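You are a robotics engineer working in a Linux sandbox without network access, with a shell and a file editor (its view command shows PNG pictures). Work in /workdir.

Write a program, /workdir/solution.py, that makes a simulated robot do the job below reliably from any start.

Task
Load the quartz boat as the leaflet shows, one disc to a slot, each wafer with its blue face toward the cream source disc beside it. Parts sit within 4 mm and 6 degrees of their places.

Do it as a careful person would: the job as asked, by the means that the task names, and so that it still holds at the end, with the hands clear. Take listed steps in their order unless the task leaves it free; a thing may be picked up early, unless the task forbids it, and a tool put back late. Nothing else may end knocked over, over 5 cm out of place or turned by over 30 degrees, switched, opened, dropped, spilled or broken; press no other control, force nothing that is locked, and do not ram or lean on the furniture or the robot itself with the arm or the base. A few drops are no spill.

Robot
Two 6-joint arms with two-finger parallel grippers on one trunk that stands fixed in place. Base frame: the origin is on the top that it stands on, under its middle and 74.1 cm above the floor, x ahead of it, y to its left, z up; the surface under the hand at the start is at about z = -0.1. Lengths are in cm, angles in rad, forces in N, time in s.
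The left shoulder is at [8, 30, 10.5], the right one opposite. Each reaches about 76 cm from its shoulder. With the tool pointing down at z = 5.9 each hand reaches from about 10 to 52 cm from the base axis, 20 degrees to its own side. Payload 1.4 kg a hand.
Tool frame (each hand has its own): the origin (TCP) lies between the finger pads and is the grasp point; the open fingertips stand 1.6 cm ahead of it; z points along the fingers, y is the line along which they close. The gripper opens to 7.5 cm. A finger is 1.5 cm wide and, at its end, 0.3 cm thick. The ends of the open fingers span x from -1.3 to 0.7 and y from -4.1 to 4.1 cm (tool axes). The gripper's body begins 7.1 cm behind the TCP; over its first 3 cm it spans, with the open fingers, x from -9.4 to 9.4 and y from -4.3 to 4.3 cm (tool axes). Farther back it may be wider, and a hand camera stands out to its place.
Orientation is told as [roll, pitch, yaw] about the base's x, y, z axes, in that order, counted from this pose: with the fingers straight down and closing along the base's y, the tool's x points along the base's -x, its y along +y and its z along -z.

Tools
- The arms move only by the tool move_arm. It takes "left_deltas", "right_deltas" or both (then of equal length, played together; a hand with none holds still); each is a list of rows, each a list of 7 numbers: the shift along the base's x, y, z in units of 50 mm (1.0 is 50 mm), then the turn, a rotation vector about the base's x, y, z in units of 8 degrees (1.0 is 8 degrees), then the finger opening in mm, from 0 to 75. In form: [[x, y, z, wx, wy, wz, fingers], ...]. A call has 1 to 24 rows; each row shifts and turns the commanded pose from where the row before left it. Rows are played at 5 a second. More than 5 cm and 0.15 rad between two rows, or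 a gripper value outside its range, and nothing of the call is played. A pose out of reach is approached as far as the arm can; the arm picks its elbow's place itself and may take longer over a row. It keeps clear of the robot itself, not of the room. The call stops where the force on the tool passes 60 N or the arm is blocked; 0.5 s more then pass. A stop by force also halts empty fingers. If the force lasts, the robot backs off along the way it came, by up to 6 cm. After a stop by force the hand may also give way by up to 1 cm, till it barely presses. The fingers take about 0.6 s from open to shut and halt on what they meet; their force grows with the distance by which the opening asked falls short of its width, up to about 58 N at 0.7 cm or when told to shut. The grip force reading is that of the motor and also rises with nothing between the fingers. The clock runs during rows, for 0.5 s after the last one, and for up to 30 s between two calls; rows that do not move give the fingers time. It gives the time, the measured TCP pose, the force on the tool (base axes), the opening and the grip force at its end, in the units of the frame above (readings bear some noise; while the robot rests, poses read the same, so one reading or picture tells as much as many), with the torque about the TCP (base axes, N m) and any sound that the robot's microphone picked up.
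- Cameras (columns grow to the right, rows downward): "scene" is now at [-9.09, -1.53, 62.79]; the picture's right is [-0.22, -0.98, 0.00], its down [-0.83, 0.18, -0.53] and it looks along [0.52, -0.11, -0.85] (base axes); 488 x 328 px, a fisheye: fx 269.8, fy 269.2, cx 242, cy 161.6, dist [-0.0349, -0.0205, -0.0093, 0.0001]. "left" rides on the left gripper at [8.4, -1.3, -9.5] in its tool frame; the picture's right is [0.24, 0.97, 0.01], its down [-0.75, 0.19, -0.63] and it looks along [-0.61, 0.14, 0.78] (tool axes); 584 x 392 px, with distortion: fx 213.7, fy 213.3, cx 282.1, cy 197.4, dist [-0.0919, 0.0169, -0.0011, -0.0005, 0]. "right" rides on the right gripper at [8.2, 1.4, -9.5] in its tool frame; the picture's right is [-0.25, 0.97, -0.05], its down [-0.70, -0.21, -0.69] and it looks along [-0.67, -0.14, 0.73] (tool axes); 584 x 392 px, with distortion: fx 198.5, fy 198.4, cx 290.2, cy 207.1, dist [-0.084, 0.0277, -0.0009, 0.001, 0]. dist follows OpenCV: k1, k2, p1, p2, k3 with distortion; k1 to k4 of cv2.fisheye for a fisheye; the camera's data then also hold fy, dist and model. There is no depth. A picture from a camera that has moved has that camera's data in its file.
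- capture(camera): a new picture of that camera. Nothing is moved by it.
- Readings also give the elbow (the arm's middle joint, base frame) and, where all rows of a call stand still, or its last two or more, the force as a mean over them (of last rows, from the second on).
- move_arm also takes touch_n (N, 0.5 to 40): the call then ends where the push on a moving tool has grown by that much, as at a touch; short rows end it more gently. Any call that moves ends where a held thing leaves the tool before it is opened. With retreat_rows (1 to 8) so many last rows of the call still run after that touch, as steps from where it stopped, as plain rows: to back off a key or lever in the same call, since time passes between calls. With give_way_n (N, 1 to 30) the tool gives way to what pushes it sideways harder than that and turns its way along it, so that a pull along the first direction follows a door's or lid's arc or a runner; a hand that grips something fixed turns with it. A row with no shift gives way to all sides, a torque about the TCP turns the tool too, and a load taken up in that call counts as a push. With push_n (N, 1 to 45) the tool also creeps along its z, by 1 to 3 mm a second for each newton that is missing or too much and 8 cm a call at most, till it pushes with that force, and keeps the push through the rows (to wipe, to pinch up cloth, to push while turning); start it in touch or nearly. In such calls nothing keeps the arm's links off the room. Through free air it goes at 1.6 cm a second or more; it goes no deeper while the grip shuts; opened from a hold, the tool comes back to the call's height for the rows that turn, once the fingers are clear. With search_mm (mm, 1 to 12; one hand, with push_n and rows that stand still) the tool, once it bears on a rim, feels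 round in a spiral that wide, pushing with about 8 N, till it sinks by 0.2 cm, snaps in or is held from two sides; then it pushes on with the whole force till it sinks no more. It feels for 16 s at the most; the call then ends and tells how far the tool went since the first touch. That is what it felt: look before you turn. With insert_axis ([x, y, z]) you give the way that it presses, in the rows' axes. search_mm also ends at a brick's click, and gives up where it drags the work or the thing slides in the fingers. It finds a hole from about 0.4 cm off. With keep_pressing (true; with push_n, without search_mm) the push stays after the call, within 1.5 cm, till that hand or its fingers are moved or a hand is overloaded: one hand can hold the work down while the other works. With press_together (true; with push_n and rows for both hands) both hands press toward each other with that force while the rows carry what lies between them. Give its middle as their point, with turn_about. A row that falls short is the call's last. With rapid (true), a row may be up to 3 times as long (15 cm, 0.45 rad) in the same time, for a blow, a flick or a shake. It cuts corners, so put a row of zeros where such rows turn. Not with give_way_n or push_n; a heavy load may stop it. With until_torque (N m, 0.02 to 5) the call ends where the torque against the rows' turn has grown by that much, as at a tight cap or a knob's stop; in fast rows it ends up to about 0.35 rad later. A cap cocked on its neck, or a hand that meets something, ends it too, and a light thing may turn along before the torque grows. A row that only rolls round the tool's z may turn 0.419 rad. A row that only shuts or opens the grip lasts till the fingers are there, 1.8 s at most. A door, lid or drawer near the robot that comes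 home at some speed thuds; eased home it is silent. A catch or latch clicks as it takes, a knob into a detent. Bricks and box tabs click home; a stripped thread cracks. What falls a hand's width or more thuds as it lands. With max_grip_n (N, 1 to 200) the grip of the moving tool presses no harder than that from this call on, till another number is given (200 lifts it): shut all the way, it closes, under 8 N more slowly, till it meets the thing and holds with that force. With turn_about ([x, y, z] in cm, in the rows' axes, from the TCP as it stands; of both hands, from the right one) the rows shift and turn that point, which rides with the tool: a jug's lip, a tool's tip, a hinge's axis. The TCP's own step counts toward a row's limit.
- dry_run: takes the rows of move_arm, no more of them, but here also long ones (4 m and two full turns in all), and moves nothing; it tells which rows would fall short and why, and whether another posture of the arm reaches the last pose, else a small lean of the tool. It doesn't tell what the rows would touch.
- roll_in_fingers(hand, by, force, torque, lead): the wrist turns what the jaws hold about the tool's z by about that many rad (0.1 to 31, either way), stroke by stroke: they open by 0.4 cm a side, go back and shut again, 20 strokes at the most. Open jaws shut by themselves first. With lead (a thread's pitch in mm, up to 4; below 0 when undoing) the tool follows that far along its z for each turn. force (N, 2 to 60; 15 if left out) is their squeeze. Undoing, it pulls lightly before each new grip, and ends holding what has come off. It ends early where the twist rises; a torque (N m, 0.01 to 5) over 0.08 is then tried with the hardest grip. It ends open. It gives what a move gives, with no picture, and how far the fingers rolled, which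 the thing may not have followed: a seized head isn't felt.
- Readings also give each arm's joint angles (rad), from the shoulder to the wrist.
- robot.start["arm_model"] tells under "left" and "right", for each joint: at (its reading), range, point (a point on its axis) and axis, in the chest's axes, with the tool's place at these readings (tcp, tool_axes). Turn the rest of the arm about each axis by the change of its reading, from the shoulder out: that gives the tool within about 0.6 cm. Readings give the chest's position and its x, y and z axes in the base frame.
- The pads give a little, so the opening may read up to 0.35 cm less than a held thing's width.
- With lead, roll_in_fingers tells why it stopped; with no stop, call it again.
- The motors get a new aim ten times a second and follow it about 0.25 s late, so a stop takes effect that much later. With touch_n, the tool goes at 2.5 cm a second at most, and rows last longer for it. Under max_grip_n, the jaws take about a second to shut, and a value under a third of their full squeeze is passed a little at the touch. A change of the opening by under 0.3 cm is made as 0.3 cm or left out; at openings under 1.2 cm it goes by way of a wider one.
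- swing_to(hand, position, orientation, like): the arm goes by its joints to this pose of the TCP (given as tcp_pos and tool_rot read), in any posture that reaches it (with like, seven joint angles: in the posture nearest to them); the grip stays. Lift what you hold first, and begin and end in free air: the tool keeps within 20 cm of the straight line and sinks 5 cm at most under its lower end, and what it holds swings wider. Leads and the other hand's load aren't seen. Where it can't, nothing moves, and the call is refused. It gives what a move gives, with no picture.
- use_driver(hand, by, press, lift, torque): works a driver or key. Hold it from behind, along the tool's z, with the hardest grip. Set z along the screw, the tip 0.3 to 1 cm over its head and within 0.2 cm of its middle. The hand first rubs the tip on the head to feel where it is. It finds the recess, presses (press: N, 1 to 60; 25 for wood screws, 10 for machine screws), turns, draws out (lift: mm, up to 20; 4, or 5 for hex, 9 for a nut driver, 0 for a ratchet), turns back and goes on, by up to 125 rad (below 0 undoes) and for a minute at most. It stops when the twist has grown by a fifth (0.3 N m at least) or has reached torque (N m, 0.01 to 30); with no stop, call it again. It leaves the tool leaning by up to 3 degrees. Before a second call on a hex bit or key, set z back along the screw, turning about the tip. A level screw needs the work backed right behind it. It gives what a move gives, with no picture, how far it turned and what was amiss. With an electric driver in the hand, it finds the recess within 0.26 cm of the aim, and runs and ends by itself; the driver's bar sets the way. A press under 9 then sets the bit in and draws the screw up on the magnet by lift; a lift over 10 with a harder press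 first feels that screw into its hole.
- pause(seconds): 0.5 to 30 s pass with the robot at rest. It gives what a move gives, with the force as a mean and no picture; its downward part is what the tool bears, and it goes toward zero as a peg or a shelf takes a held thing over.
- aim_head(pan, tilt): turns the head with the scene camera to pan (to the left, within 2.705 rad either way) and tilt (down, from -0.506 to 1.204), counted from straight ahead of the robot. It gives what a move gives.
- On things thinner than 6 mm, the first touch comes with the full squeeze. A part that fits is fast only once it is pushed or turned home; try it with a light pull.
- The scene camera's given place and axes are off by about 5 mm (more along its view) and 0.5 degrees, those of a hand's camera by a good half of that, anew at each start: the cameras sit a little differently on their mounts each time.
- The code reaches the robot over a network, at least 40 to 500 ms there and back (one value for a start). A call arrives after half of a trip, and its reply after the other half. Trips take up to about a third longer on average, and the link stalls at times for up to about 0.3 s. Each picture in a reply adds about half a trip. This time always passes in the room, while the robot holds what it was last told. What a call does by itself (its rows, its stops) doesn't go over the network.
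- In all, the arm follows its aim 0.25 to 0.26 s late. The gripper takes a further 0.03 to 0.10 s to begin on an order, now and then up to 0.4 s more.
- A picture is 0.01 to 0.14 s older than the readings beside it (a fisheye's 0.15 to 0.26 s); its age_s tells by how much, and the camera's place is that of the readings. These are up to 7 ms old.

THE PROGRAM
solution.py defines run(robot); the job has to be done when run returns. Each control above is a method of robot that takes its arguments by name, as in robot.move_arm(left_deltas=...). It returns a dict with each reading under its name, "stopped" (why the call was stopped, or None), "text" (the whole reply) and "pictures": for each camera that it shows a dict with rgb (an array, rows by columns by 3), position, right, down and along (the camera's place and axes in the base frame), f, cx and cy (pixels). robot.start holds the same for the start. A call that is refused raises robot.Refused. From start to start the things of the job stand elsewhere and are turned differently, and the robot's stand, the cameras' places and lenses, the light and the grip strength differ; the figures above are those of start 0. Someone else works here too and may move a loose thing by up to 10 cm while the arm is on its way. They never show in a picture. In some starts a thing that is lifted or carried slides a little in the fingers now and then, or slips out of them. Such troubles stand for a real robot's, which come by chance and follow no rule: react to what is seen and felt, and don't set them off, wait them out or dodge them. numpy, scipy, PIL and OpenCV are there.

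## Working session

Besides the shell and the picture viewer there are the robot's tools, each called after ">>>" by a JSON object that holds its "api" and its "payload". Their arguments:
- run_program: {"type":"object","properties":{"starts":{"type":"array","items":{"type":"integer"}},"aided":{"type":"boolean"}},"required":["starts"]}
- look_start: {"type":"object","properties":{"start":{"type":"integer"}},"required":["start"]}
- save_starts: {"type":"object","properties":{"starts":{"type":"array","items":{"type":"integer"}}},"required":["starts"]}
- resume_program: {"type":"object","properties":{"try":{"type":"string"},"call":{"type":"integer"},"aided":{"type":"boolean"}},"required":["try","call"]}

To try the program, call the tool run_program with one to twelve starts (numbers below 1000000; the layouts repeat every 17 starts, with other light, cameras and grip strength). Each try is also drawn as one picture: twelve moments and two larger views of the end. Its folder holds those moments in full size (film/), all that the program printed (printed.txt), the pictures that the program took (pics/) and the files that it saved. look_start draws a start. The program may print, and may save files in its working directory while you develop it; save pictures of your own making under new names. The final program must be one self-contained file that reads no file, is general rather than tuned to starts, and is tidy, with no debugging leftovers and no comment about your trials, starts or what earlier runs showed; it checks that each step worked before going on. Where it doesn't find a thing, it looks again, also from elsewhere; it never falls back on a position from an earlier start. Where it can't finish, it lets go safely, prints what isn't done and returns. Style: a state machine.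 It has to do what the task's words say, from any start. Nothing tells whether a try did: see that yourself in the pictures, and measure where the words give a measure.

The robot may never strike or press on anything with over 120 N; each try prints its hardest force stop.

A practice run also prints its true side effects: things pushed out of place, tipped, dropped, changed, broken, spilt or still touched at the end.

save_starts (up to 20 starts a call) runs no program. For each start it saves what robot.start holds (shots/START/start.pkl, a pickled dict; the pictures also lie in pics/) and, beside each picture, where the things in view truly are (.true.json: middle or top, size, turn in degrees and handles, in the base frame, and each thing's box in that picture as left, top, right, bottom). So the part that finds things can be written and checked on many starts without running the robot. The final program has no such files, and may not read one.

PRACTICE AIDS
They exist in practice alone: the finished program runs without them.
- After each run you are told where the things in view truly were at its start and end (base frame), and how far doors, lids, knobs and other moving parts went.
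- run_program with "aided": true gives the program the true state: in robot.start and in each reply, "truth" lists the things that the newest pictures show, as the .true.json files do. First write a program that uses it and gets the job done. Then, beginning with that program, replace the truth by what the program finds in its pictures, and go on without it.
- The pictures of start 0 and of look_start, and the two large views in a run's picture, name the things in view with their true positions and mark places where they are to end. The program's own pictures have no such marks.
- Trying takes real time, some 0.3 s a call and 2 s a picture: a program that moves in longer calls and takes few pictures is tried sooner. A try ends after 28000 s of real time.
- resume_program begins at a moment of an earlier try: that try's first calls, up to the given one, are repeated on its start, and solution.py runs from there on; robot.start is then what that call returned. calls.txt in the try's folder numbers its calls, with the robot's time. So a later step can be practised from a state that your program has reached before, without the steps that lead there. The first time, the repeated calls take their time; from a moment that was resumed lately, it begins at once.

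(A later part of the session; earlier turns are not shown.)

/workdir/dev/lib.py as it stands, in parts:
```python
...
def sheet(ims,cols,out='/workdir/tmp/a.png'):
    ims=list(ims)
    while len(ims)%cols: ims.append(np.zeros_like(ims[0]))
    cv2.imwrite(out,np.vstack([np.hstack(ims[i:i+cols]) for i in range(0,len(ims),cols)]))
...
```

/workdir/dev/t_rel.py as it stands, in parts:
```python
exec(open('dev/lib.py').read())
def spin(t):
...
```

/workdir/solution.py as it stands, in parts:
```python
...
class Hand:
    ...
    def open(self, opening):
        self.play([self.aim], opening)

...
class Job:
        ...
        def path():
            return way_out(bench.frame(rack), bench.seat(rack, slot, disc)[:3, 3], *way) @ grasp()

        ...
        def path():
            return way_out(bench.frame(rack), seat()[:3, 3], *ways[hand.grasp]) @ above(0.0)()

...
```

>>> {"api": "run_program", "payload": {"starts": [1709,1710,1711,1712,1713,1714,1715,1716]}}

```text
start 1709: the program ran to its end; ended at 946 s after 544 calls; force stops 0; side effects: none; picture: runs/021_start1709/film.png
truly, at the start (base frame, cm): carbide baffle middle [29.5, -45.4, 5.7], turned -49.0 degrees; device wafer middle [20.3, 4.2, 5.5], turned 0.0 degrees; source disc middle [28.0, -46.7, 5.7], turned -49.0 degrees; device wafer middle [20.4, 6.3, 5.5], turned 0.0 degrees; device wafer middle [20.4, 8.3, 5.5], turned 0.0 degrees; source disc middle [34.1, -41.4, 5.7], turned 131.0 degrees; device wafer middle [20.4, 10.4, 5.5], turned 0.0 degrees; device wafer middle [20.4, 12.4, 5.5], turned 0.0 degrees; source disc middle [32.5, -42.8, 5.7], turned 131.0 degrees; device wafer middle [20.4, 14.4, 5.5], turned 0.0 degrees; carbide baffle middle [31.0, -44.1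, 5.7], turned 131.0 degrees; transfer cassette middle [31.0, -44.1, 2.1], turned -139.0 degrees; transfer cassette middle [20.4, 9.3, 2.1], turned -90.0 degrees; cleanroom wipe middle [8.5, -95.2, 11.8], its own corners [[16.9, -88.4, 11.8], [2.2, -87.0, 11.9], [0.4, -101.6, 11.8], [15.0, -102.9, 12.3]], 100% lying open; swab tub middle [74.2, 36.2, 7.0], turned -48.0 degrees; wafer carrier middle [55.2, -76.9, 0.4], turned -96.0 degrees
truly, at the end (base frame, cm): carbide baffle middle [33.7, -6.5, 6.4], turned -9.0 degrees; device wafer middle [32.7, -12.5, 6.3], turned 171.0 degrees; source disc middle [33.0, -10.5, 6.4], turned -9.0 degrees; device wafer middle [31.8, -18.6, 6.3], turned 171.0 degrees; device wafer middle [30.9, -24.6, 6.3], turned 171.0 degrees; source disc middle [31.2, -22.6, 6.4], turned 171.0 degrees; device wafer middle [31.5, -20.6, 6.3], turned -9.0 degrees; device wafer middle [32.4, -14.5, 6.3], turned -9.0 degrees; source disc middle [32.1, -16.5, 6.4], turned 171.0 degrees; device wafer middle [33.4, -8.4, 6.3], turned -9.0 degrees; carbide baffle middle [30.6, -26.6, 6.4], turned 171.0 degrees; quartz boat middle [31.9, -18.1, 2.8], turned -99.0 degrees
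The boat is loaded as the leaflet shows.

start 1710: the program ran to its end; ended at 1167 s after 671 calls; force stops 0; side effects: none; picture: runs/021_start1710/film.png
truly, at the start (base frame, cm): carbide baffle middle [30.0, -15.1, 5.7], turned 2.0 degrees; device wafer middle [42.7, 46.3, 5.6], turned 23.0 degrees; source disc middle [29.9, -13.1, 5.7], turned 2.0 degrees; device wafer middle [41.9, 48.3, 5.6], turned 23.0 degrees; device wafer middle [41.0, 50.2, 5.6], turned 23.0 degrees; source disc middle [29.9, -11.0, 5.7], turned 2.0 degrees; device wafer middle [40.2, 52.1, 5.6], turned 23.0 degrees; device wafer middle [39.4, 54.0, 5.6], turned 23.0 degrees; source disc middle [29.8, -8.9, 5.7], turned 2.0 degrees; device wafer middle [38.6, 55.9, 5.6], turned 23.0 degrees; carbide baffle middle [29.8, -6.8, 5.7], turned 2.0 degrees; transfer cassette middle [40.6, 51.2, 2.1], turned -67.0 degrees; transfer cassette middle [29.9, -11.0, 2.1], turned -88.0 degrees; wafer carrier middle [63.3, -39.5, 0.4], turned -92.0 degrees; quartz boat middle [36.4, 17.8, 2.9], turned -95.0 degrees; cleanroom wipe middle [17.9, -60.6, 11.8], its own corners [[25.8, -53.3, 11.8], [11.0, -52.8, 11.8], [10.2, -67.5, 11.8], [24.9, -67.9, 12.3]], 100% lying open
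truly, at the end (base frame, cm): carbide baffle middle [35.7, 9.1, 6.5], turned 177.0 degrees; device wafer middle [36.4, 17.3, 6.4], turned 175.0 degrees; source disc middle [36.1, 13.2, 6.5], turned 175.0 degrees; device wafer middle [37.4, 27.7, 6.4], turned -5.0 degrees; device wafer middle [37.0, 23.5, 6.4], turned 175.0 degrees; source disc middle [36.7, 19.4, 6.5], turned 175.0 degrees; device wafer middle [36.8, 21.5, 6.4], turned -5.0 degrees; device wafer middle [36.3, 15.3, 6.4], turned -5.0 degrees; source disc middle [37.2, 25.6, 6.5], turned 160.0 degrees; device wafer middle [35.9, 11.1, 6.4], turned 175.0 degrees; carbide baffle middle [37.6, 29.8, 6.5], turned 177.0 degrees; quartz boat middle [36.5, 17.8, 2.9], turned -95.0 degrees
The boat is loaded as the leaflet shows.

start 1711: the program ran to its end; ended at 1065 s after 619 calls; force stops 0; side effects: none; picture: runs/021_start1711/film.png
truly, at the start (base frame, cm): carbide baffle middle [46.8, -37.8, 5.6], turned 23.0 degrees; device wafer middle [35.9, 14.7, 5.4], turned 31.0 degrees; source disc middle [46.0, -35.9, 5.6], turned 23.0 degrees; device wafer middle [34.8, 16.5, 5.4], turned 31.0 degrees; device wafer middle [33.7, 18.4, 5.4], turned 31.0 degrees; source disc middle [45.2, -33.9, 5.6], turned 23.0 degrees; device wafer middle [32.6, 20.2, 5.4], turned 31.0 degrees; device wafer middle [31.5, 22.0, 5.4], turned 31.0 degrees; source disc middle [44.3, -32.0, 5.6], turned 23.0 degrees; device wafer middle [30.4, 23.8, 5.4], turned 31.0 degrees; carbide baffle middle [43.5, -30.0, 5.6], turned 23.0 degrees; transfer cassette middle [45.2, -33.9, 1.9], turned -67.0 degrees; transfer cassette middle [33.2, 19.3, 1.9], turned -59.0 degrees; quartz boat middle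 [34.5, -5.7, 2.6], turned -85.0 degrees; leaflet middle [62.9, -8.3, 12.4], turned -89.0 degrees; swab tub middle [64.8, 57.9, 6.4], turned -120.0 degrees
truly, at the end (base frame, cm): carbide baffle middle [33.5, 6.5, 6.4], turned 5.0 degrees; device wafer middle [34.7, -8.4, 6.2], turned 5.0 degrees; source disc middle [33.8, 2.2, 6.3], turned 5.0 degrees; device wafer middle [33.6, 4.4, 6.2], turned 5.0 degrees; device wafer middle [34.2, -2.0, 6.2], turned 5.0 degrees; source disc middle [34.9, -10.5, 6.4], turned 5.0 degrees; device wafer middle [34.0, 0.0, 6.2], turned -175.0 degrees; device wafer middle [35.1, -12.7, 6.2], turned -175.0 degrees; source disc middle [34.4, -4.1, 6.4], turned 5.0 degrees; device wafer middle [34.6, -6.3, 6.2], turned -175.0 degrees; carbide baffle middle [35.3, -14.8, 6.3], turned 5.0 degrees; transfer cassette middle [33.1, 19.4, 1.9], turned -59.0 degrees; transfer cassette middle [45.1, -33.9, 1.9], turned -66.0 degrees
The boat is loaded as the leaflet shows.

start 1712: the program ran to its end; ended at 1322 s after 654 calls; force stops 0; side effects: none; picture: runs/021_start1712/film.png
truly, at the start (base frame, cm): carbide baffle middle [36.1, -22.9, 6.0], turned -36.0 degrees; device wafer middle [24.4, 29.4, 5.9], turned 3.0 degrees; source disc middle [37.3, -21.1, 6.0], turned -36.0 degrees; device wafer middle [24.3, 31.6, 5.9], turned 3.0 degrees; device wafer middle [24.1, 33.7, 5.9], turned 3.0 degrees; source disc middle [38.6, -19.4, 6.0], turned -36.0 degrees; device wafer middle [24.0, 35.9, 5.9], turned 3.0 degrees; device wafer middle [23.9, 38.0, 5.9], turned 3.0 degrees; source disc middle [39.8, -17.6, 6.0], turned -36.0 degrees; device wafer middle [23.8, 40.1, 5.9], turned 3.0 degrees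; carbide baffle middle [41.1, -15.9, 6.0], turned -36.0 degrees; transfer cassette middle [38.6, -19.4, 2.3], turned -126.0 degrees; transfer cassette middle [24.1, 34.8, 2.3], turned -87.0 degrees; wafer carrier middle [62.0, -44.1, 0.6], turned -85.0 degrees; quartz boat middle [28.3, 9.4, 3.1], turned -88.0 degrees; leaflet middle [53.4, 18.4, 12.2], turned -94.0 degrees
truly, at the end (base frame, cm): carbide baffle middle [28.6, 0.4, 6.8], turned -166.0 degrees; device wafer middle [28.6, 2.4, 6.7], turned -178.0 degrees; source disc middle [28.3, 11.1, 6.8], turned 2.0 degrees; device wafer middle [28.2, 15.2, 6.7], turned -178.0 degrees; device wafer middle [28.3, 8.9, 6.7], turned -178.0 degrees; source disc middle [28.5, 4.6, 6.8], turned 2.0 degrees; device wafer middle [28.2, 13.1, 6.7], turned 2.0 degrees; device wafer middle [28.0, 19.6, 6.7], turned 2.0 degrees; source disc middle [28.1, 17.4, 6.8], turned 2.0 degrees; device wafer middle [28.4, 6.7, 6.7], turned 2.0 degrees; carbide baffle middle [27.9, 21.7, 6.8], turned 2.0 degrees; leaflet middle [53.4, 18.4, 12.2], turned -94.0 degrees; transfer cassette middle [38.5, -19.4, 2.3], turned -125.0 degrees
The boat is loaded as the leaflet shows.

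start 1713: the program ran to its end; ended at 1218 s after 620 calls; force stops 0; side effects: none; picture: runs/021_start1713/film.png
truly, at the start (base frame, cm): carbide baffle middle [32.8, -42.6, 5.8], turned -2.0 degrees; device wafer middle [40.7, 12.2, 5.7], turned 3.0 degrees; source disc middle [32.8, -40.5, 5.8], turned -2.0 degrees; device wafer middle [40.6, 14.3, 5.7], turned 3.0 degrees; device wafer middle [40.5, 16.3, 5.7], turned 3.0 degrees; source disc middle [32.9, -38.5, 5.8], turned -2.0 degrees; device wafer middle [40.4, 18.4, 5.7], turned 3.0 degrees; device wafer middle [40.3, 20.4, 5.7], turned 3.0 degrees; source disc middle [33.0, -36.4, 5.8], turned -2.0 degrees; device wafer middle [40.2, 22.5, 5.7], turned 3.0 degrees; carbide baffle middle [33.1, -34.3, 5.8], turned -2.0 degrees; transfer cassette middle [32.9, -38.5, 2.2], turned -92.0 degrees; transfer cassette middle [40.4, 17.3, 2.2], turned -87.0 degrees; quartz boat middle [28.6, -9.5, 3.0], turned -105.0 degrees; leaflet middle [56.2, -4.3, 12.5], turned -111.0 degrees; swab tub middle [77.7, 39.0, 6.3], turned -153.0 degrees
truly, at the end (base frame, cm): carbide baffle middle [31.7, 2.0, 6.6], turned 168.0 degrees; device wafer middle [27.0, -15.9, 6.5], turned 165.0 degrees; source disc middle [27.5, -13.9, 6.6], turned 171.0 degrees; device wafer middle [29.6, -6.0, 6.5], turned -15.0 degrees; device wafer middle [28.5, -10.0, 6.5], turned 165.0 degrees; source disc middle [30.6, -2.0, 6.6], turned 165.0 degrees; device wafer middle [31.2, 0.0, 6.5], turned -15.0 degrees; device wafer middle [30.1, -4.0, 6.5], turned 165.0 degrees; source disc middle [29.1, -8.0, 6.6], turned 164.0 degrees; device wafer middle [28.0, -12.0, 6.5], turned -15.0 degrees; carbide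 baffle middle [26.5, -17.9, 6.6], turned -15.0 degrees; transfer cassette middle [32.9, -38.4, 2.2], turned -93.0 degrees
The boat is loaded as the leaflet shows.

start 1714: the program ran to its end; ended at 1148 s after 677 calls; force stops 0; side effects: none; picture: runs/021_start1714/film.png
truly, at the start (base frame, cm): carbide baffle middle [30.4, -47.8, 5.7], turned -26.0 degrees; device wafer middle [33.2, 13.9, 5.6], turned -25.0 degrees; source disc middle [31.4, -45.8, 5.7], turned -26.0 degrees; device wafer middle [34.1, 15.9, 5.6], turned -25.0 degrees; device wafer middle [35.0, 17.9, 5.6], turned -25.0 degrees; source disc middle [32.3, -43.8, 5.7], turned -26.0 degrees; device wafer middle [35.9, 19.8, 5.6], turned -25.0 degrees; device wafer middle [36.9, 21.8, 5.6], turned -25.0 degrees; source disc middle [33.3, -41.9, 5.7], turned -26.0 degrees; device wafer middle [37.8, 23.8, 5.6], turned -25.0 degrees; carbide baffle middle [34.3, -39.9, 5.7], turned -26.0 degrees; transfer cassette middle [35.5, 18.9, 1.9], turned -115.0 degrees; transfer cassette middle [32.4, -43.8, 1.9], turned -116.0 degrees; swab tub middle [60.1, 48.3, 6.7], turned -48.0 degrees; cleanroom wipe middle [24.8, -95.5, 11.5], its own corners [[31.4, -87.0, 11.5], [16.7, -88.9, 11.5], [18.3, -103.5, 11.5], [32.9, -101.5, 12.0]], 100% lying open
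truly, at the end (base frame, cm): carbide baffle middle [29.3, -2.7, 6.5], turned 4.0 degrees; device wafer middle [29.9, -11.3, 6.4], turned 4.0 degrees; source disc middle [30.5, -20.0, 6.6], turned 4.0 degrees; device wafer middle [30.7, -22.3, 6.4], turned -176.0 degrees; device wafer middle [30.4, -17.9, 6.4], turned 4.0 degrees; source disc middle [29.6, -7.0, 6.5], turned 4.0 degrees; device wafer middle [29.4, -4.8, 6.4], turned 4.0 degrees; device wafer middle [29.7, -9.2, 6.4], turned -176.0 degrees; source disc middle [30.1, -13.5, 6.5], turned 4.0 degrees; device wafer middle [30.2, -15.7, 6.4], turned -176.0 degrees; carbide baffle middle [30.8, -24.5, 6.6], turned 4.0 degrees; leaflet middle [54.4, -20.4, 12.1], turned -76.0 degrees; transfer cassette middle [35.5, 18.8, 1.9], turned -115.0 degrees
The boat is loaded as the leaflet shows.

start 1715: the program ran to its end; ended at 1096 s after 654 calls; force stops 0; side effects: none; picture: runs/021_start1715/film.png
truly, at the start (base frame, cm): carbide baffle middle [40.0, -42.1, 6.0], turned 3.0 degrees; device wafer middle [26.8, 14.1, 5.9], turned -10.0 degrees; source disc middle [39.8, -40.0, 6.0], turned 3.0 degrees; device wafer middle [27.1, 16.2, 5.9], turned -10.0 degrees; device wafer middle [27.5, 18.3, 5.9], turned -10.0 degrees; source disc middle [39.7, -37.9, 6.0], turned 3.0 degrees; device wafer middle [27.9, 20.4, 5.9], turned -10.0 degrees; device wafer middle [28.3, 22.5, 5.9], turned -10.0 degrees; source disc middle [39.6, -35.7, 6.0], turned 3.0 degrees; device wafer middle [28.7, 24.6, 5.9], turned -10.0 degrees; carbide baffle middle [39.5, -33.6, 6.0], turned 3.0 degrees; transfer cassette middle [39.7, -37.9, 2.2], turned -87.0 degrees; transfer cassette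 middle [27.7, 19.3, 2.2], turned -100.0 degrees; quartz boat middle [33.5, -9.4, 3.0], turned -83.0 degrees; swab tub middle [60.4, 54.1, 6.4], turned -135.0 degrees; leaflet middle [62.6, 1.3, 13.8], turned -86.0 degrees
truly, at the end (base frame, cm): carbide baffle middle [34.7, -18.4, 6.8], turned 7.0 degrees; device wafer middle [33.9, -12.1, 6.7], turned 7.0 degrees; source disc middle [34.1, -14.2, 6.8], turned 7.0 degrees; device wafer middle [33.2, -5.6, 6.7], turned 7.0 degrees; device wafer middle [34.4, -16.3, 6.7], turned -173.0 degrees; source disc middle [32.6, -1.4, 6.8], turned 7.0 degrees; device wafer middle [32.9, -3.5, 6.7], turned -173.0 degrees; device wafer middle [32.4, 0.8, 6.7], turned 7.0 degrees; source disc middle [33.4, -7.8, 6.8], turned 7.0 degrees; device wafer middle [33.6, -9.9, 6.7], turned -173.0 degrees; carbide baffle middle [32.1, 2.9, 6.8], turned 7.0 degrees; transfer cassette middle [39.7, -37.8, 2.2], turned -87.0 degrees; transfer cassette middle [27.7, 19.3, 2.3], turned -100.0 degrees
The boat is loaded as the leaflet shows.

start 1716: the program ran to its end; ended at 1132 s after 601 calls; force stops 0; side effects: none; picture: runs/021_start1716/film.png
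truly, at the start (base frame, cm): carbide baffle middle [34.2, -44.5, 5.2], turned -33.0 degrees; device wafer middle [28.7, 14.4, 5.1], turned -33.0 degrees; source disc middle [35.4, -42.8, 5.2], turned -33.0 degrees; device wafer middle [29.9, 16.2, 5.1], turned -33.0 degrees; device wafer middle [31.0, 17.9, 5.1], turned -33.0 degrees; source disc middle [36.5, -41.0, 5.2], turned -33.0 degrees; device wafer middle [32.2, 19.7, 5.1], turned -33.0 degrees; device wafer middle [33.3, 21.4, 5.1], turned -33.0 degrees; source disc middle [37.7, -39.3, 5.2], turned -33.0 degrees; device wafer middle [34.5, 23.2, 5.1], turned -33.0 degrees; carbide baffle middle [38.8, -37.6, 5.2], turned -33.0 degrees; transfer cassette middle [31.6, 18.8, 1.5], turned -123.0 degrees; transfer cassette middle [36.5, -41.0, 1.5], turned -123.0 degrees; cleanroom wipe middle [20.2, -92.0, 11.2], its own corners [[27.8, -84.4, 11.2], [13.1, -84.4, 11.2], [12.7, -99.2, 11.2], [27.4, -99.1, 11.7]], 100% lying open; swab tub middle [74.5, 44.0, 6.3], turned -99.0 degrees; quartz boat middle [36.0, -13.0, 2.3], turned -93.0 degrees
truly, at the end (base frame, cm): carbide baffle middle [36.8, -0.9, 5.9], turned -3.0 degrees; device wafer middle [36.3, -9.3, 5.8], turned -3.0 degrees; source disc middle [35.8, -17.7, 6.0], turned -3.0 degrees; device wafer middle [35.9, -15.6, 5.8], turned -3.0 degrees; device wafer middle [35.7, -19.8, 5.8], turned 177.0 degrees; source disc middle [36.5, -5.1, 5.9], turned -3.0 degrees; device wafer middle [36.1, -13.5, 5.8], turned 177.0 degrees; device wafer middle [36.7, -3.1, 5.8], turned -4.0 degrees; source disc middle [36.2, -11.4, 5.9], turned -3.0 degrees; device wafer middle [36.4, -7.2, 5.8], turned 177.0 degrees; carbide baffle middle [35.6,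 -21.8, 5.9], turned -3.0 degrees
truly, parts that move: wafer unit top drawer slides from 0 (shut) to 408 (open) mm: 0 at the start, 0 to 0 on the way, 0 at the end
The boat is loaded as the leaflet shows.
```

```bash
cd /workdir && export OMP_NUM_THREADS=1 OPENBLAS_NUM_THREADS=1 && rm -f tmp/a.png && diff <(cat src/*.py) solution.py && cmp solution.py runs/021_start1710/solution.py && echo same && python - <<'E'
exec(open('dev/lib.py').read())
ims=[]
for s in (1710,1712):
    fs=sorted(glob.glob(f'runs/021_start{s}/pics/*t.png'),key=lambda f:int(os.path.basename(f).split('_')[0]))[-4:]
    for f in (fs[0],fs[2]):
        im=cv2.resize(cv2.imread(f),None,fx=1.5,fy=1.5,interpolation=cv2.INTER_CUBIC);cv2.putText(im,f'{s} {os.path.basename(f)}',(4,20),0,.7,(0,0,255),2);ims.append(im)
sheet(ims,2)
E
```

```text
same
```

View /workdir/tmp/a.png

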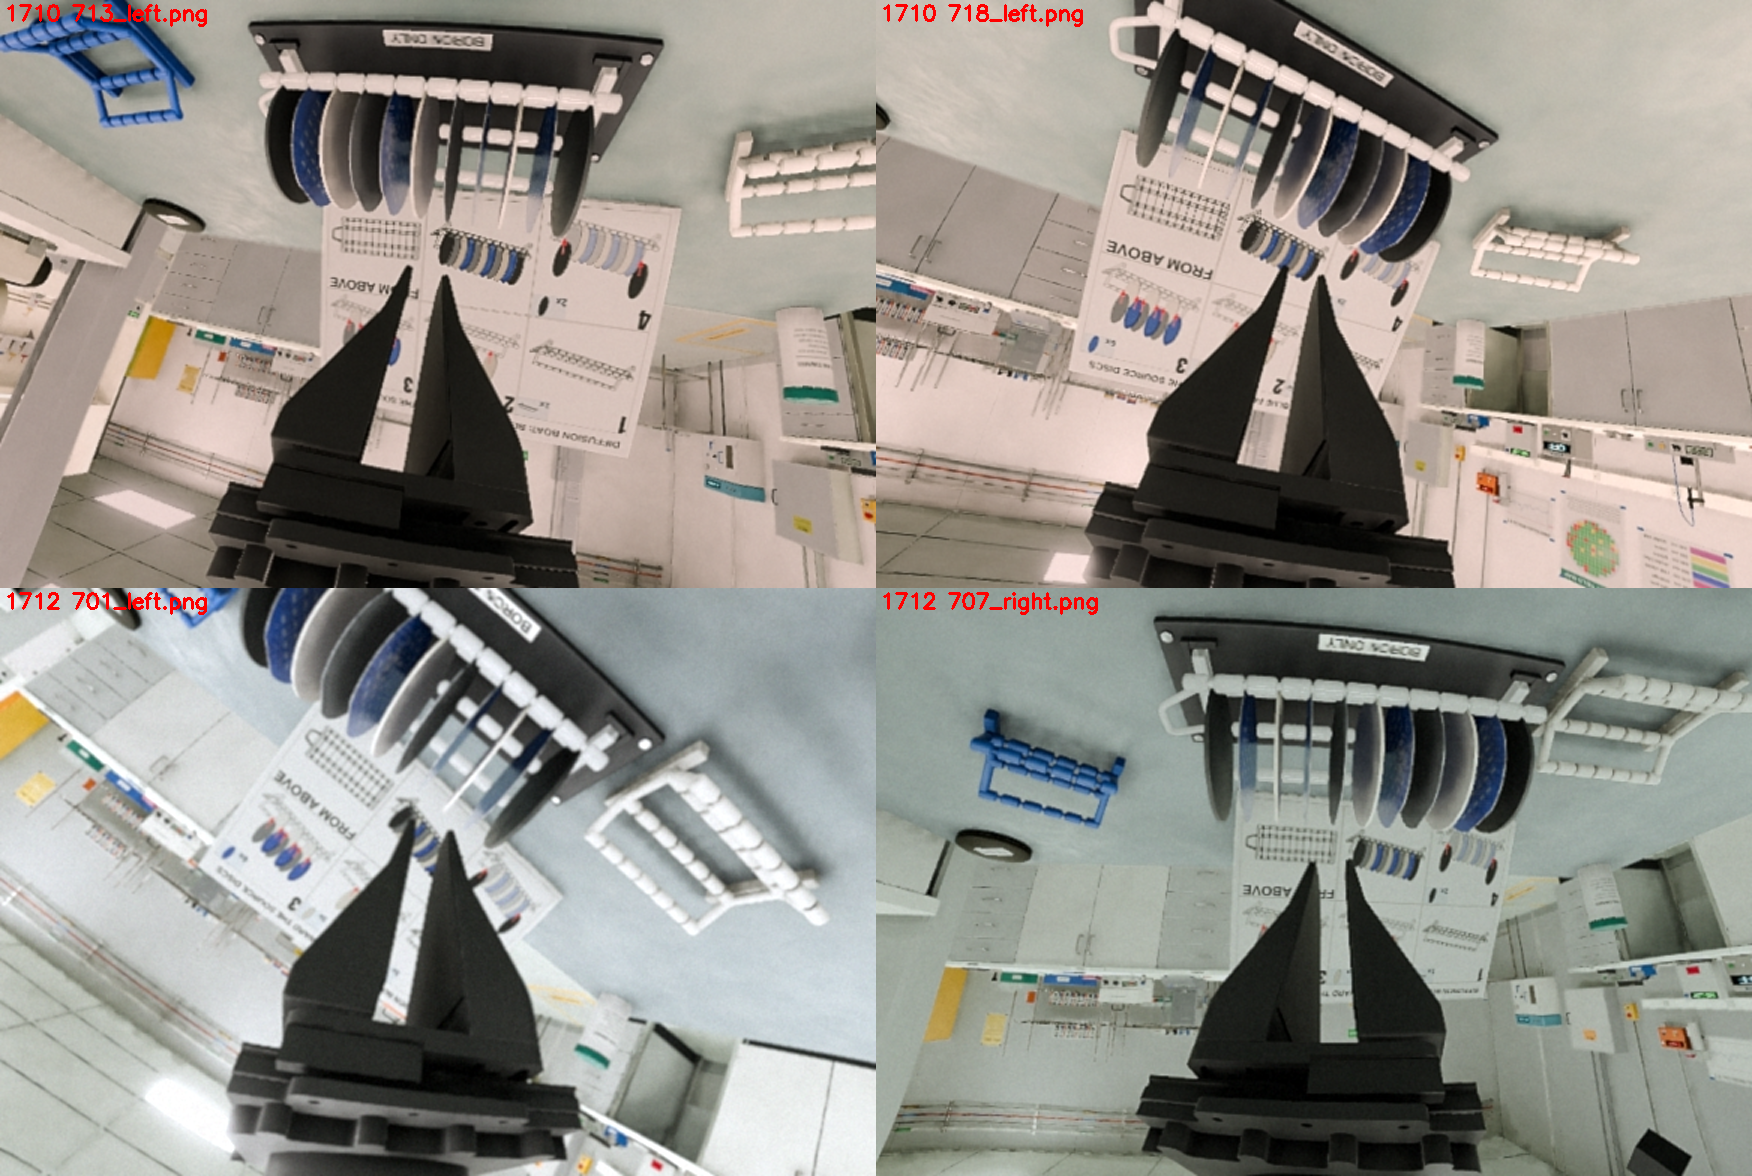

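>>> {"api": "run_program", "payload": {"starts": [3400,51001,8502,170003,6804,85005,11906,340007,15308]}}

```text
start 3400: the program ran to its end; ended at 1362 s after 800 calls; force stops 0; side effects: none; picture: runs/022_start3400/film.png
truly, at the start (base frame, cm): carbide baffle middle [40.7, -38.0, 5.9], turned 48.0 degrees; device wafer middle [27.1, 18.6, 5.8], turned -1.0 degrees; source disc middle [39.2, -36.6, 5.9], turned 48.0 degrees; device wafer middle [27.1, 20.7, 5.8], turned -1.0 degrees; device wafer middle [27.2, 22.8, 5.8], turned -1.0 degrees; source disc middle [37.6, -35.2, 5.9], turned 48.0 degrees; device wafer middle [27.2, 24.8, 5.8], turned -1.0 degrees; device wafer middle [27.3, 26.9, 5.8], turned -1.0 degrees; source disc middle [36.0, -33.8, 5.9], turned 48.0 degrees; device wafer middle [27.3, 29.0, 5.8], turned -1.0 degrees; carbide baffle middle [34.5, -32.4, 5.9], turned 48.0 degrees; transfer cassette middle [37.6, -35.2, 2.3], turned -42.0 degrees; transfer cassette middle [27.2, 23.8, 2.3], turned -91.0 degrees; quartz boat middle [36.6, -7.4, 3.0], turned -79.0 degrees; leaflet middle [62.8, -12.9, 12.8], turned -80.0 degrees; swab tub middle [60.4, 57.4, 6.4], turned -137.0 degrees
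truly, at the end (base frame, cm): carbide baffle middle [34.4, 4.5, 6.7], turned 11.0 degrees; device wafer middle [37.2, -9.8, 6.6], turned 11.0 degrees; source disc middle [35.2, 0.4, 6.7], turned 11.0 degrees; device wafer middle [36.0, -3.7, 6.6], turned 11.0 degrees; device wafer middle [34.8, 2.5, 6.6], turned 11.0 degrees; source disc middle [37.6, -11.9, 6.7], turned -169.0 degrees; device wafer middle [35.6, -1.7, 6.6], turned -169.0 degrees; device wafer middle [38.0, -14.0, 6.6], turned -169.0 degrees; source disc middle [36.4, -5.8, 6.7], turned -169.0 degrees; device wafer middle [36.8, -7.8, 6.6], turned -169.0 degrees; carbide baffle middle [38.4, -16.0, 6.7], turned -164.0 degrees; transfer cassette middle [37.6, -35.2, 2.3], turned -42.0 degrees; transfer cassette middle [27.2, 23.8, 2.3], turned -92.0 degrees
Setback in INSPECT: a disc does not stand as the leaflet shows
The boat is loaded as the leaflet shows.

start 51001: the program ran to its end; ended at 1322 s after 666 calls; force stops 0; side effects: none; picture: runs/022_start51001/film.png
truly, at the start (base frame, cm): carbide baffle middle [38.1, -56.3, 5.2], turned 44.0 degrees; device wafer middle [20.6, 2.2, 5.1], turned 48.0 degrees; source disc middle [36.6, -54.8, 5.2], turned 44.0 degrees; device wafer middle [19.0, 3.6, 5.1], turned 48.0 degrees; device wafer middle [17.4, 5.0, 5.1], turned 48.0 degrees; source disc middle [35.1, -53.2, 5.2], turned 44.0 degrees; device wafer middle [15.8, 6.5, 5.1], turned 48.0 degrees; device wafer middle [14.2, 7.9, 5.1], turned 48.0 degrees; source disc middle [33.6, -51.7, 5.2], turned 44.0 degrees; device wafer middle [12.6, 9.3, 5.1], turned 48.0 degrees; carbide baffle middle [32.1, -50.1, 5.3], turned 45.0 degrees; swab tub middle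 [34.8, 47.1, 5.5], turned -69.0 degrees; transfer cassette middle [35.1, -53.2, 1.5], turned -46.0 degrees; transfer cassette middle [16.6, 5.7, 1.5], turned -42.0 degrees
truly, at the end (base frame, cm): carbide baffle middle [39.1, -29.1, 6.0], turned -150.0 degrees; device wafer middle [29.4, -12.4, 5.9], turned 30.0 degrees; source disc middle [36.9, -25.3, 6.0], turned -150.0 degrees; device wafer middle [32.6, -17.9, 5.9], turned 30.0 degrees; device wafer middle [35.8, -23.5, 5.9], turned 30.0 degrees; source disc middle [33.7, -19.8, 6.0], turned -150.0 degrees; device wafer middle [38.0, -27.2, 5.9], turned -150.0 degrees; device wafer middle [34.7, -21.6, 5.9], turned -150.0 degrees; source disc middle [30.4, -14.2, 6.0], turned -150.0 degrees; device wafer middle [31.5, -16.1, 5.9], turned -150.0 degrees; carbide baffle middle [28.3, -10.5, 6.0], turned -150.0 degrees; swab tub middle [34.8, 47.1, 5.5], turned -69.0 degrees; quartz boat middle [34.5, -21.2, 2.3], turned -60.0 degrees
The boat is loaded as the leaflet shows.

start 8502: the program ran to its end; ended at 1000 s after 597 calls; force stops 0; side effects: none; picture: runs/022_start8502/film.png
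truly, at the start (base frame, cm): carbide baffle middle [27.0, -21.5, 5.8], turned -32.0 degrees; device wafer middle [36.5, 33.4, 5.7], turned -48.0 degrees; source disc middle [28.1, -19.7, 5.8], turned -32.0 degrees; device wafer middle [38.1, 34.9, 5.7], turned -48.0 degrees; device wafer middle [39.7, 36.4, 5.7], turned -48.0 degrees; source disc middle [29.3, -17.8, 5.8], turned -32.0 degrees; device wafer middle [41.4, 37.9, 5.7], turned -48.0 degrees; device wafer middle [43.0, 39.4, 5.7], turned -48.0 degrees; source disc middle [30.4, -16.0, 5.8], turned -32.0 degrees; device wafer middle [44.6, 40.8, 5.7], turned -48.0 degrees; carbide baffle middle [31.6, -14.1, 5.8], turned -32.0 degrees; transfer cassette middle [40.6, 37.2, 2.0], turned -138.0 degrees; transfer cassette middle [29.3, -17.8, 2.0], turned -122.0 degrees; quartz boat middle [34.5, 8.3, 2.8], turned -105.0 degrees; wafer carrier middle [51.6, -52.6, 0.2], turned -102.0 degrees; leaflet middle [59.7, -8.2, 12.9], turned -109.0 degrees
truly, at the end (base frame, cm): carbide baffle middle [32.1, -0.7, 6.6], turned 160.0 degrees; device wafer middle [37.2, 18.4, 6.5], turned -15.0 degrees; source disc middle [35.0, 10.0, 6.6], turned -15.0 degrees; device wafer middle [32.7, 1.5, 6.5], turned 165.0 degrees; device wafer middle [34.4, 7.8, 6.5], turned 165.0 degrees; source disc middle [36.7, 16.4, 6.7], turned -15.0 degrees; device wafer middle [33.8, 5.7, 6.5], turned -15.0 degrees; device wafer middle [35.5, 12.1, 6.5], turned -15.0 degrees; source disc middle [33.3, 3.6, 6.6], turned -15.0 degrees; device wafer middle [36.1, 14.2, 6.5], turned 165.0 degrees; carbide baffle middle [37.8, 20.5, 6.6], turned -15.0 degrees; transfer cassette middle [40.6, 37.1, 2.0], turned -137.0 degrees
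The boat is loaded as the leaflet shows.

start 170003: the program ran to its end; ended at 1176 s after 640 calls; force stops 0; side effects: none; picture: runs/022_start170003/film.png
truly, at the start (base frame, cm): carbide baffle middle [23.5, -10.4, 5.4], turned 32.0 degrees; device wafer middle [21.3, 40.1, 5.3], turned 26.0 degrees; source disc middle [22.4, -8.7, 5.4], turned 32.0 degrees; device wafer middle [20.4, 42.0, 5.3], turned 26.0 degrees; device wafer middle [19.5, 43.9, 5.3], turned 26.0 degrees; source disc middle [21.3, -6.9, 5.4], turned 32.0 degrees; device wafer middle [18.5, 45.7, 5.3], turned 26.0 degrees; device wafer middle [17.6, 47.6, 5.3], turned 26.0 degrees; source disc middle [20.2, -5.1, 5.4], turned 32.0 degrees; device wafer middle [16.7, 49.5, 5.3], turned 26.0 degrees; carbide baffle middle [19.1, -3.3, 5.4], turned 32.0 degrees; transfer cassette middle [19.0, 44.8, 1.7], turned -64.0 degrees; transfer cassette middle [21.3, -6.9, 1.7], turned -58.0 degrees; cleanroom wipe middle [36.0, -61.1, 11.4], its own corners [[41.5, -51.9, 11.4], [27.2, -55.6, 11.4], [30.6, -70.0, 11.4], [44.7, -66.1, 11.9]], 100% lying open; wafer carrier middle [73.5, -27.9, 0.1], turned -76.0 degrees; swab tub middle [52.5, 86.2, 6.2], turned -57.0 degrees
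truly, at the end (base frame, cm): carbide baffle middle [33.1, 10.6, 6.2], turned 12.0 degrees; device wafer middle [31.5, 18.8, 6.0], turned -169.0 degrees; source disc middle [31.1, 20.8, 6.2], turned 11.0 degrees; device wafer middle [30.2, 24.9, 6.0], turned -168.0 degrees; device wafer middle [30.7, 22.9, 6.0], turned 12.0 degrees; source disc middle [32.3, 14.6, 6.2], turned 11.0 degrees; device wafer middle [29.4, 29.0, 6.0], turned 11.0 degrees; device wafer middle [31.9, 16.7, 6.0], turned 12.0 degrees; source disc middle [29.8, 27.0, 6.2], turned 11.0 degrees; device wafer middle [32.7, 12.6, 6.0], turned -168.0 degrees; carbide baffle middle [29.0, 31.0, 6.2], turned 11.0 degrees; quartz boat middle [31.4, 19.3, 2.5], turned -79.0 degrees
The boat is loaded as the leaflet shows.

start 6804: the program ran to its end; ended at 1078 s after 603 calls; force stops 0; side effects: none; picture: runs/022_start6804/film.png
truly, at the start (base frame, cm): 
truly, at the end (base frame, cm): carbide baffle middle [37.2, 12.7, 6.5], turned -2.0 degrees; device wafer middle [37.1, 10.6, 6.3], turned -2.0 degrees; source disc middle [36.8, 2.1, 6.4], turned -2.0 degrees; device wafer middle [36.9, 4.3, 6.3], turned -2.0 degrees; device wafer middle [36.7, -2.1, 6.3], turned -2.0 degrees; source disc middle [37.1, 8.5, 6.5], turned -2.0 degrees; device wafer middle [36.6, -6.3, 6.3], turned 178.0 degrees; device wafer middle [36.8, 0.0, 6.3], turned 178.0 degrees; source disc middle [36.6, -4.2, 6.4], turned -2.0 degrees; device wafer middle [37.0, 6.3, 6.3], turned 178.0 degrees; carbide baffle middle [36.5, -8.4, 6.5], turned -2.0 degrees; transfer cassette middle [26.1, 30.1, 2.0], turned -123.0 degrees; transfer cassette middle [35.7, -24.0, 2.0], turned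 -70.0 degrees
The boat is loaded as the leaflet shows.

start 85005: the program ran to its end; ended at 1023 s after 596 calls; force stops 0; side effects: none; picture: runs/022_start85005/film.png
truly, at the start (base frame, cm): carbide baffle middle [30.1, -37.7, 5.0], turned -35.0 degrees; device wafer middle [36.8, 26.3, 4.9], turned 21.0 degrees; source disc middle [31.3, -36.0, 5.0], turned -35.0 degrees; device wafer middle [36.1, 28.3, 4.9], turned 21.0 degrees; device wafer middle [35.4, 30.2, 4.9], turned 21.0 degrees; source disc middle [32.4, -34.3, 5.0], turned -35.0 degrees; device wafer middle [34.6, 32.1, 4.9], turned 21.0 degrees; device wafer middle [33.9, 34.1, 4.9], turned 21.0 degrees; source disc middle [33.6, -32.6, 5.0], turned -35.0 degrees; device wafer middle [33.2, 36.0, 4.9], turned 21.0 degrees; carbide baffle middle [34.8, -30.9, 5.0], turned -35.0 degrees; transfer cassette middle [35.0, 31.1, 1.4], turned -69.0 degrees; transfer cassette middle [32.4, -34.3, 1.4], turned -125.0 degrees; quartz boat middle [36.3, -4.2, 2.2], turned -93.0 degrees; leaflet middle [63.1, 0.3, 11.6], turned -82.0 degrees; wafer carrier middle [65.9, -60.2, -0.2], turned -90.0 degrees
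truly, at the end (base frame, cm): carbide baffle middle [36.9, 7.8, 5.8], turned -2.0 degrees; device wafer middle [36.0, -10.8, 5.7], turned 178.0 degrees; source disc middle [36.7, 3.6, 5.8], turned -3.0 degrees; device wafer middle [36.5, -0.4, 5.7], turned -3.0 degrees; device wafer middle [36.3, -4.6, 5.7], turned 178.0 degrees; source disc middle [36.4, -2.6, 5.8], turned -3.0 degrees; device wafer middle [36.6, 1.6, 5.7], turned 177.0 degrees; device wafer middle [36.8, 5.7, 5.7], turned -3.0 degrees; source disc middle [36.1, -8.7, 5.8], turned -3.0 degrees; device wafer middle [36.2, -6.7, 5.7], turned -2.0 degrees; carbide baffle middle [35.9, -12.8, 5.8], turned -3.0 degrees; transfer cassette middle [35.0, 31.2, 1.4], turned -70.0 degrees; transfer cassette middle [32.4, -34.3, 1.4], turned -125.0 degrees
The boat is loaded as the leaflet shows.

start 11906: the program ran to its end; ended at 1001 s after 596 calls; force stops 0; side effects: none; picture: runs/022_start11906/film.png
truly, at the start (base frame, cm): carbide baffle middle [37.8, -37.3, 5.2], turned 12.0 degrees; device wafer middle [22.7, 24.4, 5.1], turned -34.0 degrees; source disc middle [37.4, -35.2, 5.2], turned 12.0 degrees; device wafer middle [23.9, 26.2, 5.1], turned -34.0 degrees; device wafer middle [25.1, 27.9, 5.1], turned -34.0 degrees; source disc middle [37.0, -33.1, 5.2], turned 12.0 degrees; device wafer middle [26.3, 29.7, 5.1], turned -34.0 degrees; device wafer middle [27.4, 31.4, 5.1], turned -34.0 degrees; source disc middle [36.5, -31.1, 5.2], turned 12.0 degrees; device wafer middle [28.6, 33.2, 5.1], turned -34.0 degrees; carbide baffle middle [36.1, -29.0, 5.2], turned 12.0 degrees; transfer cassette middle [37.0, -33.1, 1.6], turned -78.0 degrees; transfer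 cassette middle [25.6, 28.8, 1.6], turned -124.0 degrees; quartz boat middle [32.4, -3.8, 2.3], turned -95.0 degrees; leaflet middle [54.7, 1.4, 12.7], turned -90.0 degrees; wafer carrier middle [59.8, -60.9, -0.1], turned -92.0 degrees
truly, at the end (base frame, cm): carbide baffle middle [33.5, 8.3, 6.0], turned 174.0 degrees; device wafer middle [33.3, 6.3, 5.9], turned -5.0 degrees; source disc middle [32.6, -2.1, 6.0], turned -5.0 degrees; device wafer middle [32.8, 0.0, 5.9], turned -5.0 degrees; device wafer middle [32.3, -6.3, 5.9], turned -5.0 degrees; source disc middle [33.1, 4.2, 6.0], turned -5.0 degrees; device wafer middle [32.9, 2.0, 5.9], turned 175.0 degrees; device wafer middle [31.9, -10.6, 5.9], turned 175.0 degrees; source disc middle [32.1, -8.5, 6.0], turned -5.0 degrees; device wafer middle [32.4, -4.3, 5.9], turned 175.0 degrees; carbide baffle middle [31.7, -12.7, 6.0], turned -5.0 degrees; transfer cassette middle [37.0, -33.1, 1.6], turned -78.0 degrees; transfer cassette middle [25.6, 28.7, 1.6], turned -124.0 degrees
The boat is loaded as the leaflet shows.

start 340007: the program ran to its end; ended at 1014 s after 549 calls; force stops 0; side effects: none; picture: runs/022_start340007/film.png
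truly, at the start (base frame, cm): carbide baffle middle [39.7, -9.5, 5.9], turned 163.0 degrees; device wafer middle [11.1, 49.5, 5.8], turned -29.0 degrees; source disc middle [40.3, -7.5, 5.9], turned 163.0 degrees; device wafer middle [12.1, 51.3, 5.8], turned -29.0 degrees; device wafer middle [13.0, 53.1, 5.8], turned -29.0 degrees; source disc middle [40.9, -5.6, 5.9], turned 163.0 degrees; device wafer middle [14.0, 54.9, 5.8], turned -29.0 degrees; device wafer middle [15.0, 56.7, 5.8], turned -29.0 degrees; source disc middle [42.2, -1.7, 5.9], turned 163.0 degrees; device wafer middle [16.0, 58.5, 5.8], turned -29.0 degrees; carbide baffle middle [41.6, -3.6, 5.9], turned 163.0 degrees; quartz boat middle [31.3, 26.7, 3.1], turned -83.0 degrees; leaflet middle [55.8, 30.2, 12.7], turned -92.0 degrees; transfer cassette middle [40.9, -5.6, 2.3], turned -107.0 degrees; cleanroom wipe middle [30.0, -53.9, 12.0], its own corners [[36.2, -45.1, 12.0], [21.7, -47.8, 12.1], [24.0, -62.3, 12.0], [38.4, -59.5, 12.6]], 100% lying open; wafer carrier middle [69.9, -23.5, 0.7], turned -80.0 degrees
truly, at the end (base frame, cm): carbide baffle middle [32.5, 18.0, 6.7], turned -173.0 degrees; device wafer middle [32.2, 20.1, 6.5], turned -172.0 degrees; source disc middle [31.9, 22.1, 6.7], turned -173.0 degrees; device wafer middle [30.6, 32.3, 6.5], turned -173.0 degrees; device wafer middle [31.4, 26.2, 6.5], turned -173.0 degrees; source disc middle [31.2, 28.3, 6.7], turned -173.0 degrees; device wafer middle [30.1, 36.4, 6.5], turned 7.0 degrees; device wafer middle [30.9, 30.3, 6.5], turned 7.0 degrees; source disc middle [30.4, 34.4, 6.7], turned -173.0 degrees; device wafer middle [31.7, 24.2, 6.5], turned 7.0 degrees; carbide baffle middle [29.9, 38.4, 6.7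], turned -173.0 degrees; cleanroom wipe middle [30.0, -53.9, 12.0], its own corners [[36.2, -45.1, 12.0], [21.7, -47.8, 12.1], [24.0, -62.3, 12.0], [38.4, -59.5, 12.6]], 100% lying open; quartz boat middle [31.4, 26.7, 3.1], turned -83.0 degrees; leaflet middle [55.8, 30.2, 12.7], turned -92.0 degrees
truly, parts that move: wafer unit top drawer slides from 0 (shut) to 408 (open) mm: 0 at the start, 0 to 0 on the way, 0 at the end
The boat is loaded as the leaflet shows.

start 15308: the program ran to its end; ended at 1415 s after 707 calls; force stops 0; side effects: none; picture: runs/022_start15308/film.png
truly, at the start (base frame, cm): carbide baffle middle [40.3, -36.5, 5.2], turned 0.0 degrees; device wafer middle [19.9, 15.1, 5.1], turned -27.0 degrees; source disc middle [40.3, -34.4, 5.2], turned 0.0 degrees; device wafer middle [20.8, 17.0, 5.1], turned -27.0 degrees; device wafer middle [21.8, 18.9, 5.1], turned -27.0 degrees; source disc middle [40.3, -32.3, 5.2], turned 0.0 degrees; device wafer middle [22.8, 20.8, 5.1], turned -27.0 degrees; device wafer middle [23.7, 22.7, 5.1], turned -27.0 degrees; source disc middle [40.3, -30.1, 5.2], turned 0.0 degrees; device wafer middle [24.7, 24.6, 5.1], turned -27.0 degrees; carbide baffle middle [40.3, -28.0, 5.2], turned 0.0 degrees; transfer cassette middle [40.3, -32.3, 1.5], turned -90.0 degrees; transfer cassette middle [22.3, 19.8, 1.5], turned -117.0 degrees; quartz boat middle [38.6, -8.5, 2.2], turned -84.0 degrees; leaflet middle [57.4, 5.7, 12.7], turned -83.0 degrees; swab tub middle [66.9, 56.4, 6.4], turned -120.0 degrees
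truly, at the end (base frame, cm): carbide baffle middle [39.6, -17.5, 6.0], turned 6.0 degrees; device wafer middle [37.7, 1.7, 5.8], turned 6.0 degrees; source disc middle [38.5, -6.8, 6.0], turned 6.0 degrees; device wafer middle [38.3, -4.8, 5.8], turned 6.0 degrees; device wafer middle [38.7, -9.0, 5.8], turned -174.0 degrees; source disc middle [39.2, -13.2, 6.0], turned 6.0 degrees; device wafer middle [38.1, -2.6, 5.8], turned -174.0 degrees; device wafer middle [39.4, -15.3, 5.8], turned -174.0 degrees; source disc middle [37.9, -0.5, 6.0], turned 6.0 degrees; device wafer middle [39.0, -11.1, 5.8], turned 6.0 degrees; carbide baffle middle [37.5, 3.8, 6.0], turned 6.0 degrees; transfer cassette middle [40.2, -32.2, 1.5], turned -91.0 degrees
The boat is loaded as the leaflet shows.
```

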